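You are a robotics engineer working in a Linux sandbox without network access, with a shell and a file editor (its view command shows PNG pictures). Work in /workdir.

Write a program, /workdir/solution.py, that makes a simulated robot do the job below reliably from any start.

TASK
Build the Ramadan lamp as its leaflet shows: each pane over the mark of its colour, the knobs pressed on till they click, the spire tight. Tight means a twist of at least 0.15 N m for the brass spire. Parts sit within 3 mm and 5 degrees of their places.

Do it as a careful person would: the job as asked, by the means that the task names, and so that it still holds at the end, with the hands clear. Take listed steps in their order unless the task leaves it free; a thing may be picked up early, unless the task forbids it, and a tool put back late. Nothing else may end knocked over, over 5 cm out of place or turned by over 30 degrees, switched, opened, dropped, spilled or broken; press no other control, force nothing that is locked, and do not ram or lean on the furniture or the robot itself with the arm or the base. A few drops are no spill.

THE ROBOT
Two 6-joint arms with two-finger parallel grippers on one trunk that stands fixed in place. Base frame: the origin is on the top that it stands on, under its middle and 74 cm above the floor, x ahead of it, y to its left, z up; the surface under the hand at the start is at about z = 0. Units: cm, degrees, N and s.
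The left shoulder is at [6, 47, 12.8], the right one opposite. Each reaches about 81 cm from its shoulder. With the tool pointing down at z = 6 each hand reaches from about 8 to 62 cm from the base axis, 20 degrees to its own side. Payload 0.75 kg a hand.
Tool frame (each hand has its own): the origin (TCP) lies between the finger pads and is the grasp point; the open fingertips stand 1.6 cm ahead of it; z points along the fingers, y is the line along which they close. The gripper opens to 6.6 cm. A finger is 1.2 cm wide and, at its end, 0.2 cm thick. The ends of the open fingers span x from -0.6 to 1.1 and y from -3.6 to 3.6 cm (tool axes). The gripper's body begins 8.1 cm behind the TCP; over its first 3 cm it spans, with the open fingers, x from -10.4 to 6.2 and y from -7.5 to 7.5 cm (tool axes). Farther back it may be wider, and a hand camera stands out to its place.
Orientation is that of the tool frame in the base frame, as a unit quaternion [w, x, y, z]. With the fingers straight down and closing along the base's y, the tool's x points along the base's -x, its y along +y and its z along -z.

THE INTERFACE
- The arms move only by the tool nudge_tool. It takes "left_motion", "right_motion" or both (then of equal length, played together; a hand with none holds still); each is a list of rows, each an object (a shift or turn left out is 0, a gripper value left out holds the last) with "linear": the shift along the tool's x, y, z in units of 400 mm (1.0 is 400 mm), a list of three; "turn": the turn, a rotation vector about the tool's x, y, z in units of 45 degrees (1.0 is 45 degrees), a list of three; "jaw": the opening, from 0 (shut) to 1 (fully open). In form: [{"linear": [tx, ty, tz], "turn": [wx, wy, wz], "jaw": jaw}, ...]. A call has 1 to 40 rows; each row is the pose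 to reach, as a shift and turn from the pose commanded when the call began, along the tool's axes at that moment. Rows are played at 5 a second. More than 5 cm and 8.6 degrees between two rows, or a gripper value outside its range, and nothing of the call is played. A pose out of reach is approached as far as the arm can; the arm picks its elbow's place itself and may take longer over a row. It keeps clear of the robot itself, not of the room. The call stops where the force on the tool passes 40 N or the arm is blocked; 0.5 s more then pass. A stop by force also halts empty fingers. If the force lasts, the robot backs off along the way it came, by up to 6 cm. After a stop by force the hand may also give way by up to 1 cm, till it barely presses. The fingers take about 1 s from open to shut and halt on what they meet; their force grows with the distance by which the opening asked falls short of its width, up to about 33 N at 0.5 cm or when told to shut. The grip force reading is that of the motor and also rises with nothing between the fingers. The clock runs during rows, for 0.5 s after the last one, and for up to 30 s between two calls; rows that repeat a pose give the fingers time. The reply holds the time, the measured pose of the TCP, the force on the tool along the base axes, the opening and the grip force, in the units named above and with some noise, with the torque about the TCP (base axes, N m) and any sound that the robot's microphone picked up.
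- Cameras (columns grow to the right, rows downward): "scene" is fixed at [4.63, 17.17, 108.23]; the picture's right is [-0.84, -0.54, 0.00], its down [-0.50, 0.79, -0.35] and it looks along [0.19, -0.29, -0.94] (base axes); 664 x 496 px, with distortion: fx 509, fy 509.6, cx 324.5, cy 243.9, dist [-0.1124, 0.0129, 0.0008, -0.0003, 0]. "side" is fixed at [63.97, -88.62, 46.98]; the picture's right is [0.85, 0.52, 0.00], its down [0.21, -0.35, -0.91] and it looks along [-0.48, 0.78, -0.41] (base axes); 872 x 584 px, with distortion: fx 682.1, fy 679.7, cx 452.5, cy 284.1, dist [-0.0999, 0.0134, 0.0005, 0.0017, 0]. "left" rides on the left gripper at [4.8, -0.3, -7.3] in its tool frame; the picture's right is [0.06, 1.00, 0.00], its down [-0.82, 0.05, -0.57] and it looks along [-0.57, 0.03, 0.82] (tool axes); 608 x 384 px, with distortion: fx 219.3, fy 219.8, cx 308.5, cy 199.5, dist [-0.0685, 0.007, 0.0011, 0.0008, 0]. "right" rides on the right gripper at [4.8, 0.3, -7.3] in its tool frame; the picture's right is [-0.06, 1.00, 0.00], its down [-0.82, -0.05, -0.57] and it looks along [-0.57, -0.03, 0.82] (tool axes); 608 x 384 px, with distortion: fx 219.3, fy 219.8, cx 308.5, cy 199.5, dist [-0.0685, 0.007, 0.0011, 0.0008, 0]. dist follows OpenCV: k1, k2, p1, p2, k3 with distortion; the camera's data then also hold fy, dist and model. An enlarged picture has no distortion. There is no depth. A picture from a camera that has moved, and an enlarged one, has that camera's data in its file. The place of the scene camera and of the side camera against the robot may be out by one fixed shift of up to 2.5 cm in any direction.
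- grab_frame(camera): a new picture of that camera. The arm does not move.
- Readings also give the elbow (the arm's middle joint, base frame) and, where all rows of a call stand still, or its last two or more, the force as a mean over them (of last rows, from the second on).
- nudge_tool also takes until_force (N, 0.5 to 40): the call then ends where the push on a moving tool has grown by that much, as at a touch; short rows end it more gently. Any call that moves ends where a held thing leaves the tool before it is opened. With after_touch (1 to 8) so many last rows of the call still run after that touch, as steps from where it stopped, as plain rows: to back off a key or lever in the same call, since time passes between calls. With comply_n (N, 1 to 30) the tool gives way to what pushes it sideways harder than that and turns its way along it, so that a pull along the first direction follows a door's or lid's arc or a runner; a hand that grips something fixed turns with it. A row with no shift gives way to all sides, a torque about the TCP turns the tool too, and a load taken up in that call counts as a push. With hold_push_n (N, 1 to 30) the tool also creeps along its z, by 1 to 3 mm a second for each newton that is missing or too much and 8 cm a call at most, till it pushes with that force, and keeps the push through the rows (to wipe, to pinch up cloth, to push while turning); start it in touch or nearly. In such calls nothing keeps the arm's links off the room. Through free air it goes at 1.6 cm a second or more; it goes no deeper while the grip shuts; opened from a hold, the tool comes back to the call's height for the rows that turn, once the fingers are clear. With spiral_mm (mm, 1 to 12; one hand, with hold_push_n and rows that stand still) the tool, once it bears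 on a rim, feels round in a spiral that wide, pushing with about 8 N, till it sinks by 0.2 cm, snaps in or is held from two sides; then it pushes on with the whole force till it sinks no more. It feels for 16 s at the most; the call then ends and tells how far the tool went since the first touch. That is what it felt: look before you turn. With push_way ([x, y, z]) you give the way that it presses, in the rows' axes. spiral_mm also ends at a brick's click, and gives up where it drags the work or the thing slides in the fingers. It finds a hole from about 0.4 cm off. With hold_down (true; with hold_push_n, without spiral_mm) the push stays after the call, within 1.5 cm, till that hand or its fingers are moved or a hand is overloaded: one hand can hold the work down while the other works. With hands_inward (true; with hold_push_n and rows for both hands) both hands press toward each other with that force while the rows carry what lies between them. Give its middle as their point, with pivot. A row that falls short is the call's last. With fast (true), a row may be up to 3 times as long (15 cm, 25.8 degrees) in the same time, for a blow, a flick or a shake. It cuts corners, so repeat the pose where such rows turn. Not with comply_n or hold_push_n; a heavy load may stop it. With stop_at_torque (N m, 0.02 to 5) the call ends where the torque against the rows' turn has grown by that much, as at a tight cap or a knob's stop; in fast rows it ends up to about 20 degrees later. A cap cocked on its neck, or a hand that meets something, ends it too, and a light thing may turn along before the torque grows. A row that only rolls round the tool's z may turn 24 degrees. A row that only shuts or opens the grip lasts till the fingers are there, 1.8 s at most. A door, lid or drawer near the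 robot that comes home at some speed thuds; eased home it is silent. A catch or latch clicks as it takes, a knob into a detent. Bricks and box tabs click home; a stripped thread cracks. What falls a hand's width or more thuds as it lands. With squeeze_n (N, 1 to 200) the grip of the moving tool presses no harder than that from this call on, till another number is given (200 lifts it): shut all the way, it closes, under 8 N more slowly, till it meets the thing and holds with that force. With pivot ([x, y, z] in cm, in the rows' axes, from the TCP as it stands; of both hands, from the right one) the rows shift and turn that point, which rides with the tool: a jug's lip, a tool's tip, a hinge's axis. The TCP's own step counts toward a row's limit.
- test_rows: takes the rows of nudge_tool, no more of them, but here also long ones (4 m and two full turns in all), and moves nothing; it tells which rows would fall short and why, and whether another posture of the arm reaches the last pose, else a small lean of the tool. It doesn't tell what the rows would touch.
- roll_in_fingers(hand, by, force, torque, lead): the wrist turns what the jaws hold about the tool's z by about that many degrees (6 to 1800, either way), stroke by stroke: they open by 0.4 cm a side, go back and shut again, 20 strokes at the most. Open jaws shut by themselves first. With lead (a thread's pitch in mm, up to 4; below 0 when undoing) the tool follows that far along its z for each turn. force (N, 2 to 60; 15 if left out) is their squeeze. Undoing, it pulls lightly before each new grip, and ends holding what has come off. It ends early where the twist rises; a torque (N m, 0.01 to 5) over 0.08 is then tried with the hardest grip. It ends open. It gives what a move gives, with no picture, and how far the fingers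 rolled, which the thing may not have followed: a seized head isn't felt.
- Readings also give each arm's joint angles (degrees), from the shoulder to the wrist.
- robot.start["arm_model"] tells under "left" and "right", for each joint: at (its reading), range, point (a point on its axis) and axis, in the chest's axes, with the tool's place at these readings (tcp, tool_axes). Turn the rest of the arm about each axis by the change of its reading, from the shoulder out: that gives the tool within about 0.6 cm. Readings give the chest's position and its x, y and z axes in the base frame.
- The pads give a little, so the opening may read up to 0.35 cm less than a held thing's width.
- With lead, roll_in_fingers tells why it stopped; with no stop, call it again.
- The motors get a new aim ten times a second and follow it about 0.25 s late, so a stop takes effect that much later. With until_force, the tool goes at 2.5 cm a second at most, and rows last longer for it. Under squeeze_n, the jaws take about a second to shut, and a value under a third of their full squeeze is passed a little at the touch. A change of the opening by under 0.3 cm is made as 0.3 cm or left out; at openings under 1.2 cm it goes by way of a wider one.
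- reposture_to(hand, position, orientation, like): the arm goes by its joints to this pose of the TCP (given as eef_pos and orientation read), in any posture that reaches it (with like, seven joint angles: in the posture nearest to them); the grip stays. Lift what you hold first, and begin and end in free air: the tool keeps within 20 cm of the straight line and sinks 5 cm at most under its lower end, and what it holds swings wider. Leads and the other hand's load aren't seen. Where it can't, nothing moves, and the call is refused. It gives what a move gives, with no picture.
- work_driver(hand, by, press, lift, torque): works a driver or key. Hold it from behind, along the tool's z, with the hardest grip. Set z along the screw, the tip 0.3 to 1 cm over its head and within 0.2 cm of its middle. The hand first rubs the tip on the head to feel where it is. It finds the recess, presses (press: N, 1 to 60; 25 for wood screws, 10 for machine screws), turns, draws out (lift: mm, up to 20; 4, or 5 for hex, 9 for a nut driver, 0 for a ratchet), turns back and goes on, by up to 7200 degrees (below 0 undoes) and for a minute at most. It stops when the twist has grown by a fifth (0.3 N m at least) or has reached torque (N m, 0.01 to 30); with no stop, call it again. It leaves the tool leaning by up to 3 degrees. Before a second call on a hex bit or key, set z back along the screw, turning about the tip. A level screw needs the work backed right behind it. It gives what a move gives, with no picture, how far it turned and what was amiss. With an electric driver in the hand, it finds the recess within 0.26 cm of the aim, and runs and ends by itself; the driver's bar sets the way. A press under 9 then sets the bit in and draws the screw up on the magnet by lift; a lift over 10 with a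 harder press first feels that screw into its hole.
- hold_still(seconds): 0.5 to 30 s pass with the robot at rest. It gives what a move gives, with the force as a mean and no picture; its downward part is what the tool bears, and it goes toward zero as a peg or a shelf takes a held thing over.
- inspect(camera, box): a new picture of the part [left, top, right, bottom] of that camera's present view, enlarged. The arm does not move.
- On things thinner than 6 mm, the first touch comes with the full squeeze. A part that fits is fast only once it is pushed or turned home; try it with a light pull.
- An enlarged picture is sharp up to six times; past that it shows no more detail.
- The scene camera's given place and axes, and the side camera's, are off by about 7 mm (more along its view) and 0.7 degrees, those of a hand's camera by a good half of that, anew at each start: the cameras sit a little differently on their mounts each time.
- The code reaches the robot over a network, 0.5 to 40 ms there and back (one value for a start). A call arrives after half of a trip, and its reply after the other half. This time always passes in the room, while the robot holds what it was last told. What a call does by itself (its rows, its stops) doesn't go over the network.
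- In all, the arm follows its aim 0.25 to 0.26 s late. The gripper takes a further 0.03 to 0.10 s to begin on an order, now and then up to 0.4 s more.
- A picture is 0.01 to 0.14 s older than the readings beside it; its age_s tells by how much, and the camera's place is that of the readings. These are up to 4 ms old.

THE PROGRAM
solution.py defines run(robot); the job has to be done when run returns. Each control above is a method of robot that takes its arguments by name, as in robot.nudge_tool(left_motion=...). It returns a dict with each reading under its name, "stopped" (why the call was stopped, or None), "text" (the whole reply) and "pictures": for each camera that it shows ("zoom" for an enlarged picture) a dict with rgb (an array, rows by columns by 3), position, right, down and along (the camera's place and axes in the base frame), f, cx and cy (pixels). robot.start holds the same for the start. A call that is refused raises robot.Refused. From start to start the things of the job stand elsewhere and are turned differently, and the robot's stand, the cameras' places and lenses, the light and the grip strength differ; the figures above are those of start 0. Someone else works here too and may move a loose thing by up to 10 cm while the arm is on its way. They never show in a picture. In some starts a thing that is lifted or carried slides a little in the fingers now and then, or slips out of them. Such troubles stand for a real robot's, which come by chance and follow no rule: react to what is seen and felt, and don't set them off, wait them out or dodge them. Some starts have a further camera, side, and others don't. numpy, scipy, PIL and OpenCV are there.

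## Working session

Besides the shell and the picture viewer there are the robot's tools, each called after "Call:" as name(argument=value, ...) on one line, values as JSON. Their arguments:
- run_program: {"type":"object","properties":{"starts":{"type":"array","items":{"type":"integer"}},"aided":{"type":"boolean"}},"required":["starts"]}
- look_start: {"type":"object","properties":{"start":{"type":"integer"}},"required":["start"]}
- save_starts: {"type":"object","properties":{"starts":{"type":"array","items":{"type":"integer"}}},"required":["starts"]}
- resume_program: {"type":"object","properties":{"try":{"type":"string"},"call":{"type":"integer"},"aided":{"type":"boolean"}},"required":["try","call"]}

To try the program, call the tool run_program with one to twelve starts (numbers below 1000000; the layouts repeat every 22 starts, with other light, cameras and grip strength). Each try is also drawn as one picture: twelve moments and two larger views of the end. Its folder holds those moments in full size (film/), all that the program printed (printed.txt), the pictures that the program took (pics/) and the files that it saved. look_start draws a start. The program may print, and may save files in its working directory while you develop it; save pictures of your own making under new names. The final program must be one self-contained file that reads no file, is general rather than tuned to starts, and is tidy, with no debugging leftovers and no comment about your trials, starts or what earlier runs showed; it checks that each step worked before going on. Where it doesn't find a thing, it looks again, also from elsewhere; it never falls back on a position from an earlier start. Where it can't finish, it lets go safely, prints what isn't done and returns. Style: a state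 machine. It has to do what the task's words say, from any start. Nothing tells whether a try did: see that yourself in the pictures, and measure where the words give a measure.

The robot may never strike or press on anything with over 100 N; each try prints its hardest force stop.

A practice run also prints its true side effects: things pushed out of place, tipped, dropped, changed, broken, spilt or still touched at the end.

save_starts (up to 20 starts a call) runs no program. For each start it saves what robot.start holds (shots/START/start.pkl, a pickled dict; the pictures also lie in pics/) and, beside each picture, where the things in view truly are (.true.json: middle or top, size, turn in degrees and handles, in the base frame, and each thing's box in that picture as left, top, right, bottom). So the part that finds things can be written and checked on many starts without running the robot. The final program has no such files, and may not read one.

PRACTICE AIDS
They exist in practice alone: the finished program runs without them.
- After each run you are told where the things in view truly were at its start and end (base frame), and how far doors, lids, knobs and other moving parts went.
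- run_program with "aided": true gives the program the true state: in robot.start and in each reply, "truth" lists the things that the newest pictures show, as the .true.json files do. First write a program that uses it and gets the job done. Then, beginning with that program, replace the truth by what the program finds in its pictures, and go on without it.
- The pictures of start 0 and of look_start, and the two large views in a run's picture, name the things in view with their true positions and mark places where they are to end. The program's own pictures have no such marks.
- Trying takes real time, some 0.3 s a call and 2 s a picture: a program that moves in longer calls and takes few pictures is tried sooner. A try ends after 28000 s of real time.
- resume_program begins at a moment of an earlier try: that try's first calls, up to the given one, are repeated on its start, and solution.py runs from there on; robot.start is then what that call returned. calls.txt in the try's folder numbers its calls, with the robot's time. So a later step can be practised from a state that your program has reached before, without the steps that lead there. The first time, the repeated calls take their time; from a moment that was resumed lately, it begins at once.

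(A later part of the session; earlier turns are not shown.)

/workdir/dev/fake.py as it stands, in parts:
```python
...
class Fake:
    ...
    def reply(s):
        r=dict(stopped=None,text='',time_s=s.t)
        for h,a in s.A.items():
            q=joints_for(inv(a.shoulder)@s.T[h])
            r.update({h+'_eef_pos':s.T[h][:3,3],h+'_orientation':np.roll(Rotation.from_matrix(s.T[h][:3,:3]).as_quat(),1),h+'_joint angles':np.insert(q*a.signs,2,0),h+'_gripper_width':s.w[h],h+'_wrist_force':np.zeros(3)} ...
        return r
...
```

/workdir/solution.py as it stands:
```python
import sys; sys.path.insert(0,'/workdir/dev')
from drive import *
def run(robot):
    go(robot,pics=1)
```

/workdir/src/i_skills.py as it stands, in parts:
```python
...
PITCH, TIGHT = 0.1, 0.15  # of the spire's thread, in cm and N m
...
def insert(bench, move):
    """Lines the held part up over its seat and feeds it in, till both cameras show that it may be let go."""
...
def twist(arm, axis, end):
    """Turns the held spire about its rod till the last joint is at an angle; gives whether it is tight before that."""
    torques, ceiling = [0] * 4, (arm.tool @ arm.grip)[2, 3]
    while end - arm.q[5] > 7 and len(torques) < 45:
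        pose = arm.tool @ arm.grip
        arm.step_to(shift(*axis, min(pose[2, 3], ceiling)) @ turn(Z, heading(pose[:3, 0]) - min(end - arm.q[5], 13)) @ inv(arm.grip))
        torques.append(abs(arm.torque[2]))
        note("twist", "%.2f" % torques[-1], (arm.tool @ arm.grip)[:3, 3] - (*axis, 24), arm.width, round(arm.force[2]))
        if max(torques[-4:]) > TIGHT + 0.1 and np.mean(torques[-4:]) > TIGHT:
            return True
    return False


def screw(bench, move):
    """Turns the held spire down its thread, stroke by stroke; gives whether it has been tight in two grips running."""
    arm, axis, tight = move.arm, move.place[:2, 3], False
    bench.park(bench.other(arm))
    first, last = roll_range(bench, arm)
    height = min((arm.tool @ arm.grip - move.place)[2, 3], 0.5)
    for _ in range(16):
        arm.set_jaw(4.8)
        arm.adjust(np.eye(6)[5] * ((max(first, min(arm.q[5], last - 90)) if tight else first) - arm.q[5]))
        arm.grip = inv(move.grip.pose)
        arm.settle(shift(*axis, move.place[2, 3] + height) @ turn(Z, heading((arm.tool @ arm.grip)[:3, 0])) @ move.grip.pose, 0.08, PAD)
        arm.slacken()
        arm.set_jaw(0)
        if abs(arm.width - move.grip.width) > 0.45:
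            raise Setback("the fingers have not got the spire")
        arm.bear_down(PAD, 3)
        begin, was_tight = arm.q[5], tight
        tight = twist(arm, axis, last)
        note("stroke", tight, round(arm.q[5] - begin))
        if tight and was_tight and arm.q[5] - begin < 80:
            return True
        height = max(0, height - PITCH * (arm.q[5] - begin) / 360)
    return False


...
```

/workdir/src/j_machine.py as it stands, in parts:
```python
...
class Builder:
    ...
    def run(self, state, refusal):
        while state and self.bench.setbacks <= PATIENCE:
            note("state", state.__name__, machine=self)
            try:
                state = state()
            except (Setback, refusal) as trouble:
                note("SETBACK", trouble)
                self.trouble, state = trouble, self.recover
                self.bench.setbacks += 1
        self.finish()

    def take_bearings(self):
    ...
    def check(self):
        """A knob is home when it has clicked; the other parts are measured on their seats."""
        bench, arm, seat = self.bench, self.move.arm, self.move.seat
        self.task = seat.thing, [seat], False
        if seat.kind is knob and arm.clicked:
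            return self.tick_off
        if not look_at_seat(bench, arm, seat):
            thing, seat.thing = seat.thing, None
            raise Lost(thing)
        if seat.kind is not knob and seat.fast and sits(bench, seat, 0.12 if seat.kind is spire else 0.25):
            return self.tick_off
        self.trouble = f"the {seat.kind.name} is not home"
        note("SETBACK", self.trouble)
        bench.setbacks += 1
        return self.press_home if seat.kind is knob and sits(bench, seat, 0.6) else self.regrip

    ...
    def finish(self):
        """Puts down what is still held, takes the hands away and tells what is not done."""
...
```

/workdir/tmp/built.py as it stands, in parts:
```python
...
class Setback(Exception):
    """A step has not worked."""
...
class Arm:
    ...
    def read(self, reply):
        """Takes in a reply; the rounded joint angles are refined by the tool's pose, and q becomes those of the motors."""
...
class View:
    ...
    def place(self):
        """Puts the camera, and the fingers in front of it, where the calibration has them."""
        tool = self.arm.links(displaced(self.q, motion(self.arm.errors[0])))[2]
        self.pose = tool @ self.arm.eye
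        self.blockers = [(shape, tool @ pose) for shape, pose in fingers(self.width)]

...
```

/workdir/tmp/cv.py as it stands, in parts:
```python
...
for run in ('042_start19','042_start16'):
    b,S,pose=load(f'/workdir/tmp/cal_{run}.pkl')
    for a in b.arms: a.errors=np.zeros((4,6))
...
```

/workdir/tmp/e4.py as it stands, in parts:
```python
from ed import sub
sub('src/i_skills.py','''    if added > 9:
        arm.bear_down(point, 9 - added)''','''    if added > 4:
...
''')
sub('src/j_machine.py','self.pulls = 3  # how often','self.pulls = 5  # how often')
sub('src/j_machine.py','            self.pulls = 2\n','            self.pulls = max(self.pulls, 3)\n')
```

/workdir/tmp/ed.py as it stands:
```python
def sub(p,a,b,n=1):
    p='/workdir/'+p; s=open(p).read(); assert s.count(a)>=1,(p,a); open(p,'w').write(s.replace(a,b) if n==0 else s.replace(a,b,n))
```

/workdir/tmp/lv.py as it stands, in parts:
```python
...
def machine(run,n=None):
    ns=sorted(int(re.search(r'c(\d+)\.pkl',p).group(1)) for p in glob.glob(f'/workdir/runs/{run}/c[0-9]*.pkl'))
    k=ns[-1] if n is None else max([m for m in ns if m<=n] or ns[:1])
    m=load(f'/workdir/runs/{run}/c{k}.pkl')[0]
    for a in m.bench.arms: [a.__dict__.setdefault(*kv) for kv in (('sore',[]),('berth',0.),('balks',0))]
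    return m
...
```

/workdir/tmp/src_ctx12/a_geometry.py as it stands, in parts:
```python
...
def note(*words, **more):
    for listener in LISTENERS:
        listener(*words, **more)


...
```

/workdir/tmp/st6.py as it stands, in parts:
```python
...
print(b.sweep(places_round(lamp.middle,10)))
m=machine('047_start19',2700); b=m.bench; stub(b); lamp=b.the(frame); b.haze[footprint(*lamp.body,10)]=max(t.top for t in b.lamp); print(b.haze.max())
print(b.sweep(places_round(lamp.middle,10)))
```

```bash
cd /workdir/tmp && python - <<'EOF'
from ed import sub
sub('src/j_machine.py','''                note("SETBACK", trouble)
                self.trouble, state = trouble, self.recover
                self.bench.setbacks += 1
        self.finish()
''','''                self.report(trouble)
                state = self.recover
        self.finish()

    def report(self, trouble):
        note("SETBACK", trouble)
        print(f"Setback at {max(arm.reply['time_s'] for arm in self.bench.arms):.0f} s: {str(trouble).split(';')[0]}.")
        self.trouble = trouble
        self.bench.setbacks += 1
''')
sub('src/j_machine.py','''        self.trouble = f"the {seat.kind.name} is not home"
        note("SETBACK", self.trouble)
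        bench.setbacks += 1
''','''        self.report(f"the {seat.kind.name} is not home")
''')
sub('src/i_skills.py','''is at an angle; gives whether it is tight before that."""''','''is at an angle.
    Gives the torque at which it has got tight before that, else 0."""''')
sub('src/i_skills.py','''np.mean(torques[-4:]) > TIGHT:
            return True
    return False
''','''np.mean(torques[-4:]) > TIGHT:
            return max(torques[-4:])
    return 0
''')
sub('src/i_skills.py','''        if tight and was_tight and arm.q[5] - begin < 80:
            return True
''','''        if tight and was_tight and arm.q[5] - begin < 80:
            print(f"The spire is tightened with {tight:.2f} N m.")
            return True
''')
sub('src/i_skills.py','move.place[:2, 3], False\n','move.place[:2, 3], 0\n')
EOF
cd .. && python build.py && python -c "
import solution" && grep -n "time_s" -r runs/047_start19/log.txt | head -1; python - <<'EOF'
import sys; sys.path.insert(0,'/workdir/tmp')
from lv import *
m=machine('047_start19',1000); print([a.reply['time_s'] for a in m.bench.arms]); m.report(Setback('x; y'))
EOF
grep -n "^ *#\|  # " solution.py | wc -l; grep -n -i "run \?0\|start [0-9]\|layout\|trial\|TODO\|debug" solution.py; cp solution.py tmp/final_v1.py
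```

```text
unused: []
2396 lines; longest 138
[906.5, 883.0]
Setback at 906 s: x.
69
107:    """Gauss-Newton from zero; residuals takes and gives one row for each trial."""
109:    trials = np.vstack([np.zeros(size), 1e-3 * np.eye(size)])
111:        r = residuals(x + trials)
715:            view, trials = sighting.view, sighting.pose
717:                trials = moves[:, doubt] @ trials
718:            scale = view.scale(carry(trials[0], sighting.shape.middle))
720:            points, normals = view.edges(sighting.shape, trials[0], sighting.others, spacing)
722:                world = carry(trials, points)
776:    trials = []
781:        trials.append((agreeing(moved) - 0.03 * norm(carry(moved[0].pose, corners) - carry(sightings[0].pose, corners)).mean(), moved))
782:    for sighting, best in zip(sightings, max(trials, key=lambda trial: trial[0])[1]):
```

```bash
cd /workdir && sed -n 60,240p solution.py
```

```text
    """Poses from shifts and rotation vectors."""
    six = np.asarray(six, float)
    pose = shift(*np.moveaxis(six[..., :3], -1, 0))
    matrices = Rotation.from_rotvec(six[..., 3:].reshape(-1, 3), degrees=True).as_matrix()
    pose[..., :3, :3] = matrices.reshape(six.shape[:-1] + (3, 3))
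    return pose


def six_of(pose):
    """The inverse of motion."""
    vectors = Rotation.from_matrix(pose[..., :3, :3].reshape(-1, 3, 3)).as_rotvec(degrees=True)
    return np.concatenate([pose[..., :3, 3], vectors.reshape(pose.shape[:-2] + (3,))], -1)


def carry(pose, points):
    """Points, given in the axes of one or many poses, in the axes that those are given in."""
    points = np.asarray(points, float)
    if points.ndim == 1:
        return pose[..., :3, :3] @ points + pose[..., :3, 3]
    return points @ np.swapaxes(pose[..., :3, :3], -1, -2) + pose[..., None, :3, 3]


def between(first, last, shares):
    """Poses on the straight way from one pose to another."""
    return first @ motion(np.multiply.outer(shares, six_of(inv(first) @ last)))


def heading(v):
    return np.degrees(np.arctan2(v[..., 1], v[..., 0]))


def lean(pose):
    """Angle between a pose's z axis and the vertical."""
    return np.degrees(np.arccos(np.clip(pose[..., 2, 2], -1, 1)))


def from_line(points, line):
    """The shortest ways to points from a line that runs from the origin to a given end."""
    return points - np.clip(points @ line / np.dot(line, line), 0, 1)[..., None] * line


def grid(*axes):
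    """All combinations of the given values, one array for each axis."""
    return [a.ravel() for a in np.meshgrid(*axes, indexing="ij")]


def least_squares(residuals, size, rounds=6):
    """Gauss-Newton from zero; residuals takes and gives one row for each trial."""
    x = np.zeros(size)
    trials = np.vstack([np.zeros(size), 1e-3 * np.eye(size)])
    for _ in range(rounds):
        r = residuals(x + trials)
        x = x - np.linalg.lstsq((r[1:] - r[0]).T / 1e-3, r[0], rcond=None)[0]
    return x


class Setback(Exception):
    """A step has not worked."""


# ------------------------------------------------------------------------------------------ shapes


class Shape:
    """A body made of flat faces."""

    def __init__(self, *lofts):
        """Each loft is a stack of rings of corners, bottom first and counterclockwise."""
        corners, faces = [], []
        for rings in lofts:
            rings = np.asarray(rings, float)
            index = len(corners) + np.arange(rings[..., 0].size).reshape(rings.shape[:2])
            ahead = np.roll(index, -1, 1)
            faces += list(np.stack([index[:-1], ahead[:-1], ahead[1:], index[1:]], -1).reshape(-1, 4))
            if not np.allclose(rings[0], rings[-1]):
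                faces += [index[0, ::-1], index[-1]]
            corners += list(rings.reshape(-1, 3))
        self.corners = np.array(corners)
        self.middle = (self.corners.min(0) + self.corners.max(0)) / 2
        self.radius = norm(self.corners - self.middle).max()
        self.normals = unit(np.array([np.cross(self.corners[f], self.corners[np.roll(f, -1)]).sum(0) for f in faces]))
        sides = {}
        for number, face in enumerate(faces):
            for pair in zip(face, np.roll(face, -1)):
                sides.setdefault(tuple(sorted(pair)), []).append(number)
        self.edges = np.array(list(sides))
        self.beside = self.normals[[(s[0], s[-1]) for s in sides.values()]]  # of the faces at each edge
        self.creased = np.sum(self.beside[:, 0] * self.beside[:, 1], -1) < 0.9
        self.triangles = np.array([(f[0], a, b) for f in faces for a, b in zip(f[1:], f[2:])])

    @lru_cache(None)
    def skin(self, spacing):
        """Points all over the surface."""
        def thin(points):
            return points[np.unique(np.round(points / spacing) @ (1, 1e3, 1e6), return_index=True)[1]]

        patches = [self.corners]
        for a, b, c in self.corners[self.triangles]:
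            u, v = grid(*[np.linspace(0, 1, int(2 * side / spacing) + 2) for side in (max(norm(b - a), norm(c - a)), norm(c - b))])
            patches.append(thin(a + np.outer(u, b - a) + np.outer(u * v, c - b)))
        return thin(np.vstack(patches))

    def hides(self, pose, points):
        """Which points lie behind the shape; pose and points are in a camera's axes."""
        middle, hidden = carry(pose, self.middle), np.zeros(len(points), bool)
        near = (norm(np.cross(unit(points), middle)) < self.radius) & (norm(points) > norm(middle) - self.radius)
        if near.any():
            triangles = carry(pose, self.corners)[self.triangles]
            triangles = triangles[np.linalg.det(triangles) < -1e-6]
            weights = inv(triangles.transpose(0, 2, 1)).astype(np.float32) @ points[near].T.astype(np.float32)
            hidden[near] = np.any((weights.min(1) >= 0) & (weights.sum(1) > 1 + 0.04 / norm(points[near])), 0)
        return hidden


def lathe(profile, sides=24, pose=np.eye(4)):
    angles = np.arange(sides) * 2 * np.pi / sides
    return carry(pose, [np.stack([r * np.cos(angles), r * np.sin(angles), np.full(sides, z)], 1) for r, z in profile])


def hexagon(profile):
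    """A six-sided loft from distances to the flats; a corner lies on the x axis."""
    return lathe([(flat / COS30, z) for flat, z in profile], 6)


def slabs(*levels):
    """A four-sided loft from (x0, x1, y0, y1, z)."""
    return np.array([[(x0, y0, z), (x1, y0, z), (x1, y1, z), (x0, y1, z)] for x0, x1, y0, y1, z in levels], float)


def box(x0, x1, y0, y1, z0, z1):
    return slabs((x0, x1, y0, y1, z0), (x0, x1, y0, y1, z1))


DECK, POST_TOP, PIN_TOP, PIN_CIRCLE, PANE_PLANE, WOOD_TOP = 3.6, 12.7, 14.6, 6.466, 5.6, 1.2


def frame_shape():
    lofts = [hexagon([(7.4, 0), (7.4, 0.6), (4.465, 2.2)]), hexagon([(6.7, 2.6), (6.7, DECK)]),
             lathe([(2, DECK), (2, 4.86), (1.55, 4.86), (1.55, DECK), (2, DECK)])]
    for corner in turn(Z, np.arange(0, 360, 60)):
        lofts.append(lathe([(0.25, POST_TOP), (0.25, PIN_TOP - 0.115), (0.135, PIN_TOP)], 12, corner @ shift(PIN_CIRCLE)))
        lofts.append(carry(corner @ turn(Z, 30), box(5.8, 6.05, -2.3, 2.3, DECK, 4.2)))
        for wall, rim in (((5.8, 6.1), (5.95, 6.1)), ((5.1, 5.4), (5.1, 5.25))):
            for side in (1, -1):
                rings = [[(inner, -2.3, z), (inner, -inner / 3 ** 0.5, z), (outer, -outer / 3 ** 0.5, z), (outer, -2.3, z)]
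                         for (inner, outer), z in ((wall, DECK), (wall, POST_TOP - 0.42), (rim, POST_TOP))]
                lofts.append(carry(corner @ turn(Z, 30 * side), np.multiply(rings, (1, side, 1))[:, ::side]))
    return Shape(*lofts)


def bored(profile, bore, chamfer, depth):
    """A turned part with a chamfered hole in its underside."""
    inside = [(bore, depth), (bore, chamfer - bore), (chamfer, 0)]
    return Shape(lathe(inside[2:] + profile + inside))


FRAME = frame_shape()
LAMP_BODY = Shape(hexagon([(7.4, 0), (7.4, 16.5)]))
CANDLE = Shape(lathe([(1.3, 0), (1.5, 0.2), (1.5, 6.8), (1.3, 7), (0.2, 7), (0.4, 7.55), (0.1, 8.6)]))
PANE = Shape(box(-2.7, 2.7, -0.15, 0.15, 0, 9))
COLLAR = Shape(hexagon([(4.4, 0), (6.9, 0), (6.9, 1), (4.4, 1), (4.4, 0)]))
KNOB = bored([(0.65, 0), (0.65, 1.42), (0.1, 2.4), (0.01, 2.4)], 0.28, 0.37, 1.0)
DOME = Shape(hexagon([(4.1, 0), (4.3, 0.7)]), hexagon([(4.8, 0.7), (4.5, 2.4), (3.5, 3.8), (1.1, 5.6)]),
             lathe([(1.1, 5.6), (1.1, 7.2)]), lathe([(0.3, 7.2), (0.3, 11.6), (0.2, 11.7)], 12))
BLUE_BEAD = bored([(1, 0), (1.5, 0.6), (1.5, 1.6), (1, 2.2), (0.45, 2.2)], 0.33, 0.45, 2.08)
WHITE_BEAD = bored([(0.73, 0), (1.1, 0.46), (1.1, 1.14), (0.73, 1.6), (0.45, 1.6)], 0.33, 0.45, 1.48)
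SPIRE = bored([(0.9, 0), (1.25, 0.24), (1.25, 1.24), (0.49, 1.83), (0.1, 4.02), (0.01, 4.02)], 0.3, 0.42, 1.0)
BOARD = Shape(box(-13, 13, -2.5, 2.5, 0, WOOD_TOP),
              *[lathe([(0.2, WOOD_TOP), (0.2, 2)], 8, shift(x)) for x in np.arange(-10.5, 11, 4.2)])
RACK = Shape(box(-3.6, 3.6, -12.1, 12.1, 0, WOOD_TOP),
             *[box(-3.4, 3.4, y - 0.25, y + 0.25, WOOD_TOP, 2.7) for y in np.add(*grid(np.arange(-10.5, 11, 4.2), (-0.8, 0.8)))])
LEAFLET = Shape(slabs((0, 17, -21.3, 21.3, 0), (0, 17, -21.3, 21.3, 0.6), (15, 17, -21.3, 21.3, 38)))

PAD = np.array([0.33, 0.0, 1.55])  # the middle of the fingertips in the tool's axes
FINGER = slabs((-1.9, 1.9, 0.8, 2.75, -7.4), (-2.7, 3.0, 0.65, 2.85, -5.0), (-2.15, 2.2, 0.45, 2.5, -3.3),
               (-0.15, 0.83, 0, 0.2, PAD[2]))
FINGERS = {1: Shape(FINGER), -1: Shape((FINGER * (1, -1, 1))[:, ::-1])}
PALM = Shape(box(-2, 2, -7.5, 7.5, -10, -7.4), box(-3, 3, -7.5, 7.5, -10, -9), box(-3.8, 3, -3, 3, -20, -9),
             box(-10.6, -3.8, -2.3, 2.3, -13.5, -8.6), box(2, 6.3, -0.8, 0.8, -9.4, -7.2))
```

```bash
cd /workdir && sed -n 668,800p solution.py
```

```text
        return offsets[best + 2] + pitch * finer, ramp(top * max(pitch, 1), 1.0, 5.0) * peaks.any(1)


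def match_outline(shape, colour, pose, views, spread, axes, others=(), blurs=(0.8, 0.4, 0.2, 0.1)):
    """Searches at random for the pose at which the outline best parts the colour from the rest.

    spread holds the doubts in shift and turn along the given axes. Gives the pose and the mean contrast.
    """
    chance, tints = np.random.default_rng(0), [view.tint(colour) for view in views]
    for blur in np.repeat(blurs, 2):
        steps = chance.normal(size=(300, 6)) * spread * blur / blurs[0] * np.linspace(0, 1, 300)[:, None]
        moves = axes @ motion(steps) @ inv(axes)
        score, count = np.zeros(len(steps)), 0
        for view, image in zip(views, tints):
            scale = view.scale(carry(pose, shape.middle))
            points, normals = view.edges(shape, pose, others, max(2.0, shape.radius * scale / 20), True)
            if len(points):
                reach = max(1.0, blur * scale)
                image = cv2.blur(image, (2 * int(reach) + 1,) * 2)
                pixels = view.pixels(carry(moves @ pose, points))
                contrast = sample(image, pixels - normals * reach) - sample(image, pixels + normals * reach)
                score += np.sum(contrast * view.inside(pixels, 0), 1)
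                count += len(points)
        pose, axes = moves[score.argmax()] @ pose, moves[score.argmax()] @ axes
    return pose, score.max() / (count + 5)


@dataclass
class Sighting:
    """A shape in a view. The doubts with the listed numbers move it, the first one first."""
    view: View
    shape: Shape
    pose: np.ndarray
    others: list
    doubts: tuple = (0,)
    agreeing: float = 0.0  # the share of its edges that the picture bears out
    points: int = 0


def match_together(sightings, doubts, reaches=(0.3, 0.2, 0.12, 0.08, 0.06)):
    """Draws the shapes' edges onto those in the pictures; each doubt is a pair of axes and a spread along them."""
    axes, spread = np.array([d[0] for d in doubts]), np.concatenate([d[1] for d in doubts])
    x = np.zeros(len(spread))
    for reach in reaches:
        moves = axes @ motion((x + np.vstack([0 * x, 1e-3 * np.eye(len(x))])).reshape(len(x) + 1, -1, 6)) @ inv(axes)
        found = [np.zeros((0, len(x) + 5))]
        for number, sighting in enumerate(sightings):
            view, trials = sighting.view, sighting.pose
            for doubt in sighting.doubts:
                trials = moves[:, doubt] @ trials
            scale = view.scale(carry(trials[0], sighting.shape.middle))
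            spacing = np.clip(sighting.shape.radius * scale / 30, 2, 8)
            points, normals = view.edges(sighting.shape, trials[0], sighting.others, spacing)
            if len(points):
                world = carry(trials, points)
                pixels, scale = view.pixels(world), view.scale(world[0])
                offsets, strength = view.nearest_edges(pixels[0], normals, max(2.0, reach * np.median(scale)))
                slopes = np.sum((pixels[1:] - pixels[0]) * normals, -1) / 1e-3
                columns = [*slopes / scale, offsets / scale, strength, np.maximum(0.015, 0.6 / scale), max(1, len(points) / 50), number]
                found.append(np.transpose(np.broadcast_arrays(*columns)))
        slopes, (offsets, strength, noise, crowding, owner) = np.vstack(found)[:, :len(x)], np.vstack(found)[:, len(x):].T
        step = np.zeros(len(x))
        for tolerance in (0.6, 0.3, 0.2, 0.15):
            misfit = (offsets - slopes @ step) / np.maximum(tolerance * reach, noise)
            weights = strength / (1 + misfit ** 2) ** 2 / noise ** 2 / crowding
            step = np.linalg.solve(slopes.T * weights @ slopes + np.diag(spread ** -2.0), slopes.T * weights @ offsets - x / spread ** 2)
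        x = x + step
    moves = axes @ motion(x.reshape(-1, 6)) @ inv(axes)
    for number, sighting in enumerate(sightings):
        for doubt in sighting.doubts:
            sighting.pose = moves[doubt] @ sighting.pose
        sighting.points = np.sum(owner == number)
        sighting.agreeing = np.sum((strength * (abs(offsets - slopes @ step) < 2 * noise))[owner == number]) / (sighting.points + 5)


def likely_moves(sightings, axes, limits, count):
    """Different motions, within limits along the axes, that bring the shapes' edges near like edges in the pictures."""
    chance, outlines = np.random.default_rng(0), []
    for sighting in sightings:
        view, shape = sighting.view, sighting.shape
        scale = view.scale(carry(sighting.pose, shape.middle))
        points, normals = view.edges(shape, sighting.pose, sighting.others, np.clip(shape.radius * scale / 15, 2, 16))
        some = chance.permutation(len(points))[:120]
        outlines.append((view, scale, carry(sighting.pose, points[some]), np.round(heading(normals[some]) / 22.5).astype(int) % 8))
    points = np.vstack([carry(inv(axes), outline[2]) for outline in outlines] + [UP])[None]
    levers = np.r_[1, 1, 1, np.radians(norm(np.cross(np.eye(3)[:, None], points)).max(1))]
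    steps = chance.uniform(-1, 1, (5000, 6)) * limits * np.linspace(0, 1, 5000)[:, None] ** 0.2
    grain = np.prod(2 * (limits * levers)[limits > 0]) ** (1 / np.sum(limits > 0)) / len(steps) ** (1 / np.sum(limits > 0))
    for reach in np.geomspace(max(1.3 * grain, 0.12), 0.06, 4):
        moves, score = axes @ motion(steps) @ inv(axes), np.zeros(len(steps))
        for view, scale, world, direction in outlines:
            column, row = np.moveaxis(np.clip(np.round(view.pixels(carry(moves, world))), 0, view.size - 1).astype(int), -1, 0)
            score += np.exp(-(view.edge_distances()[direction, row, column] / max(reach * scale, 1.3)) ** 2).sum(1)
        ranked, best = steps[np.argsort(-score)], []
        while len(ranked) and len(best) < 20:
            best.append(ranked[0])
            ranked = ranked[norm((ranked - ranked[0]) * levers) > max(1.5 * reach, 0.25)]
        nudges = chance.normal(size=(60, 1, 6)) * np.linspace(0, 0.8 * reach, 60)[:, None, None] * (limits > 0) / np.maximum(levers, 0.01)
        steps = (best + nudges).reshape(-1, 6)
    return axes @ motion(best[:count]) @ inv(axes)


def agreeing(sightings):
    return sum(s.agreeing * s.points for s in sightings) / max(1, sum(s.points for s in sightings))


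def search_edges(sightings, axes, spread, limits, count=8):
    """Gives the sightings of one shape the pose, within wide limits, at which most of its edges are borne out."""
    trials = []
    for move in [np.eye(4), *likely_moves(sightings, axes, np.array(limits, float), count)]:
        moved = [replace(sighting, pose=move @ sighting.pose, doubts=(0,)) for sighting in sightings]
        match_together(moved, [(move @ axes, spread)], FINE)
        corners = sightings[0].shape.corners
        trials.append((agreeing(moved) - 0.03 * norm(carry(moved[0].pose, corners) - carry(sightings[0].pose, corners)).mean(), moved))
    for sighting, best in zip(sightings, max(trials, key=lambda trial: trial[0])[1]):
        sighting.pose, sighting.agreeing, sighting.points = best.pose, best.agreeing, best.points


def overlap(shape, colour, poses, views, others=()):
    """For each pose, how well the shape's silhouette and the patch of its colour coincide, from 0 to 1."""
    common, either = np.zeros(len(poses)), np.full(len(poses), 1e-6)
    for view in views:
        masks = [view.silhouette([(shape, pose)]) for pose in poses]
        reach = 2 * int(0.4 * view.scale(carry(poses[0], shape.middle))) + 3
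        window = (cv2.dilate(np.max(masks, 0), np.ones((reach, reach), np.uint8)) & view.uncovered(others)) > 0
        tint, area = view.tint(colour)[window], view.scale(carry(poses[0], shape.middle)) ** 2
        common += [np.minimum(mask[window], tint).sum() / area for mask in masks]
        either += [np.maximum(mask[window], tint).sum() / area for mask in masks]
    return common / either


def photograph(arm, point=None, radius=0.0):
    """A picture by the arm's camera: all of its view, or enlarged round a point."""
```

```bash
cd /workdir; ls; wc -l solution.py; cmp solution.py tmp/final_v1.py && echo same; grep -n "trials" solution.py | head -30
```

```text
build.py
dev
pics
runs
shots
solution.py
src
start0
tmp
2396 solution.py
same
109:    trials = np.vstack([np.zeros(size), 1e-3 * np.eye(size)])
111:        r = residuals(x + trials)
715:            view, trials = sighting.view, sighting.pose
717:                trials = moves[:, doubt] @ trials
718:            scale = view.scale(carry(trials[0], sighting.shape.middle))
720:            points, normals = view.edges(sighting.shape, trials[0], sighting.others, spacing)
722:                world = carry(trials, points)
776:    trials = []
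781:        trials.append((agreeing(moved) - 0.03 * norm(carry(moved[0].pose, corners) - carry(sightings[0].pose, corners)).mean(), moved))
782:    for sighting, best in zip(sightings, max(trials, key=lambda trial: trial[0])[1]):
```

```bash
cd /workdir; grep -n "trial" src/*.py
```

```text
src/a_geometry.py:107:    """Gauss-Newton from zero; residuals takes and gives one row for each trial."""
src/a_geometry.py:109:    trials = np.vstack([np.zeros(size), 1e-3 * np.eye(size)])
src/a_geometry.py:111:        r = residuals(x + trials)
src/d_vision.py:206:            view, trials = sighting.view, sighting.pose
src/d_vision.py:208:                trials = moves[:, doubt] @ trials
src/d_vision.py:209:            scale = view.scale(carry(trials[0], sighting.shape.middle))
src/d_vision.py:211:            points, normals = view.edges(sighting.shape, trials[0], sighting.others, spacing)
src/d_vision.py:213:                world = carry(trials, points)
src/d_vision.py:267:    trials = []
src/d_vision.py:272:        trials.append((agreeing(moved) - 0.03 * norm(carry(moved[0].pose, corners) - carry(sightings[0].pose, corners)).mean(), moved))
src/d_vision.py:273:    for sighting, best in zip(sightings, max(trials, key=lambda trial: trial[0])[1]):
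```

```bash
cd /workdir; sed -n 104,120p src/a_geometry.py; sed -n 198,216p src/d_vision.py; sed -n 260,276p src/d_vision.py; grep -n -w "variants\|variant\|guesses\|guess\|results\|result" src/a_geometry.py src/d_vision.py
```

```text
def least_squares(residuals, size, rounds=6):
    """Gauss-Newton from zero; residuals takes and gives one row for each trial."""
    x = np.zeros(size)
    trials = np.vstack([np.zeros(size), 1e-3 * np.eye(size)])
    for _ in range(rounds):
        r = residuals(x + trials)
        x = x - np.linalg.lstsq((r[1:] - r[0]).T / 1e-3, r[0], rcond=None)[0]
    return x


def note(*words, **more):
    for listener in LISTENERS:
        listener(*words, **more)


def match_together(sightings, doubts, reaches=(0.3, 0.2, 0.12, 0.08, 0.06)):
    """Draws the shapes' edges onto those in the pictures; each doubt is a pair of axes and a spread along them."""
    axes, spread = np.array([d[0] for d in doubts]), np.concatenate([d[1] for d in doubts])
    x = np.zeros(len(spread))
    for reach in reaches:
        moves = axes @ motion((x + np.vstack([0 * x, 1e-3 * np.eye(len(x))])).reshape(len(x) + 1, -1, 6)) @ inv(axes)
        found = [np.zeros((0, len(x) + 5))]
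        for number, sighting in enumerate(sightings):
            view, trials = sighting.view, sighting.pose
            for doubt in sighting.doubts:
                trials = moves[:, doubt] @ trials
            scale = view.scale(carry(trials[0], sighting.shape.middle))
            spacing = np.clip(sighting.shape.radius * scale / 30, 2, 8)
            points, normals = view.edges(sighting.shape, trials[0], sighting.others, spacing)
            if len(points):
                world = carry(trials, points)
                pixels, scale = view.pixels(world), view.scale(world[0])
                offsets, strength = view.nearest_edges(pixels[0], normals, max(2.0, reach * np.median(scale)))
                slopes = np.sum((pixels[1:] - pixels[0]) * normals, -1) / 1e-3

def agreeing(sightings):
    return sum(s.agreeing * s.points for s in sightings) / max(1, sum(s.points for s in sightings))


def search_edges(sightings, axes, spread, limits, count=8):
    """Gives the sightings of one shape the pose, within wide limits, at which most of its edges are borne out."""
    trials = []
    for move in [np.eye(4), *likely_moves(sightings, axes, np.array(limits, float), count)]:
        moved = [replace(sighting, pose=move @ sighting.pose, doubts=(0,)) for sighting in sightings]
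        match_together(moved, [(move @ axes, spread)], FINE)
        corners = sightings[0].shape.corners
        trials.append((agreeing(moved) - 0.03 * norm(carry(moved[0].pose, corners) - carry(sightings[0].pose, corners)).mean(), moved))
    for sighting, best in zip(sightings, max(trials, key=lambda trial: trial[0])[1]):
        sighting.pose, sighting.agreeing, sighting.points = best.pose, best.agreeing, best.points


src/a_geometry.py:6:against the lamp, feeds it in and checks the result. Lengths are in cm, angles in degrees and poses
```

```bash
cd /workdir; python - <<'E'
import re
p='src/a_geometry.py'; s=open(p).read()
s=s.replace("one row for each trial.","one row for each probe.").replace("    trials = np.vstack","    probes = np.vstack").replace("residuals(x + trials)","residuals(x + probes)")
open(p,'w').write(s)
p='src/d_vision.py'; s=open(p).read()
i=s.index("def match_together"); j=s.index("\ndef ",i+10)
body=s[i:j]; assert 'poses' not in body
s=s[:i]+body.replace('trials','poses')+s[j:]
i=s.index("def search_edges"); j=s.index("\ndef ",i+10)
body=s[i:j]; assert 'fit' not in body
s=s[:i]+body.replace('trials','fits').replace('trial','fit')+s[j:]
open(p,'w').write(s)
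E
python build.py; diff solution.py tmp/final_v1.py; python -c "import solution; print('ok')"; rm -rf __pycache__; cp solution.py tmp/final_v1.py
```

```text
unused: []
2396 lines; longest 138
107c107
<     """Gauss-Newton from zero; residuals takes and gives one row for each probe."""
---
>     """Gauss-Newton from zero; residuals takes and gives one row for each trial."""
109c109
<     probes = np.vstack([np.zeros(size), 1e-3 * np.eye(size)])
---
>     trials = np.vstack([np.zeros(size), 1e-3 * np.eye(size)])
111c111
<         r = residuals(x + probes)
---
>         r = residuals(x + trials)
715c715
<             view, poses = sighting.view, sighting.pose
---
>             view, trials = sighting.view, sighting.pose
717,718c717,718
<                 poses = moves[:, doubt] @ poses
<             scale = view.scale(carry(poses[0], sighting.shape.middle))
---
>                 trials = moves[:, doubt] @ trials
>             scale = view.scale(carry(trials[0], sighting.shape.middle))
720c720
<             points, normals = view.edges(sighting.shape, poses[0], sighting.others, spacing)
---
>             points, normals = view.edges(sighting.shape, trials[0], sighting.others, spacing)
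722c722
<                 world = carry(poses, points)
---
>                 world = carry(trials, points)
776c776
<     fits = []
---
>     trials = []
781,782c781,782
<         fits.append((agreeing(moved) - 0.03 * norm(carry(moved[0].pose, corners) - carry(sightings[0].pose, corners)).mean(), moved))
<     for sighting, best in zip(sightings, max(fits, key=lambda fit: fit[0])[1]):
---
>         trials.append((agreeing(moved) - 0.03 * norm(carry(moved[0].pose, corners) - carry(sightings[0].pose, corners)).mean(), moved))
>     for sighting, best in zip(sightings, max(trials, key=lambda trial: trial[0])[1]):
ok
```

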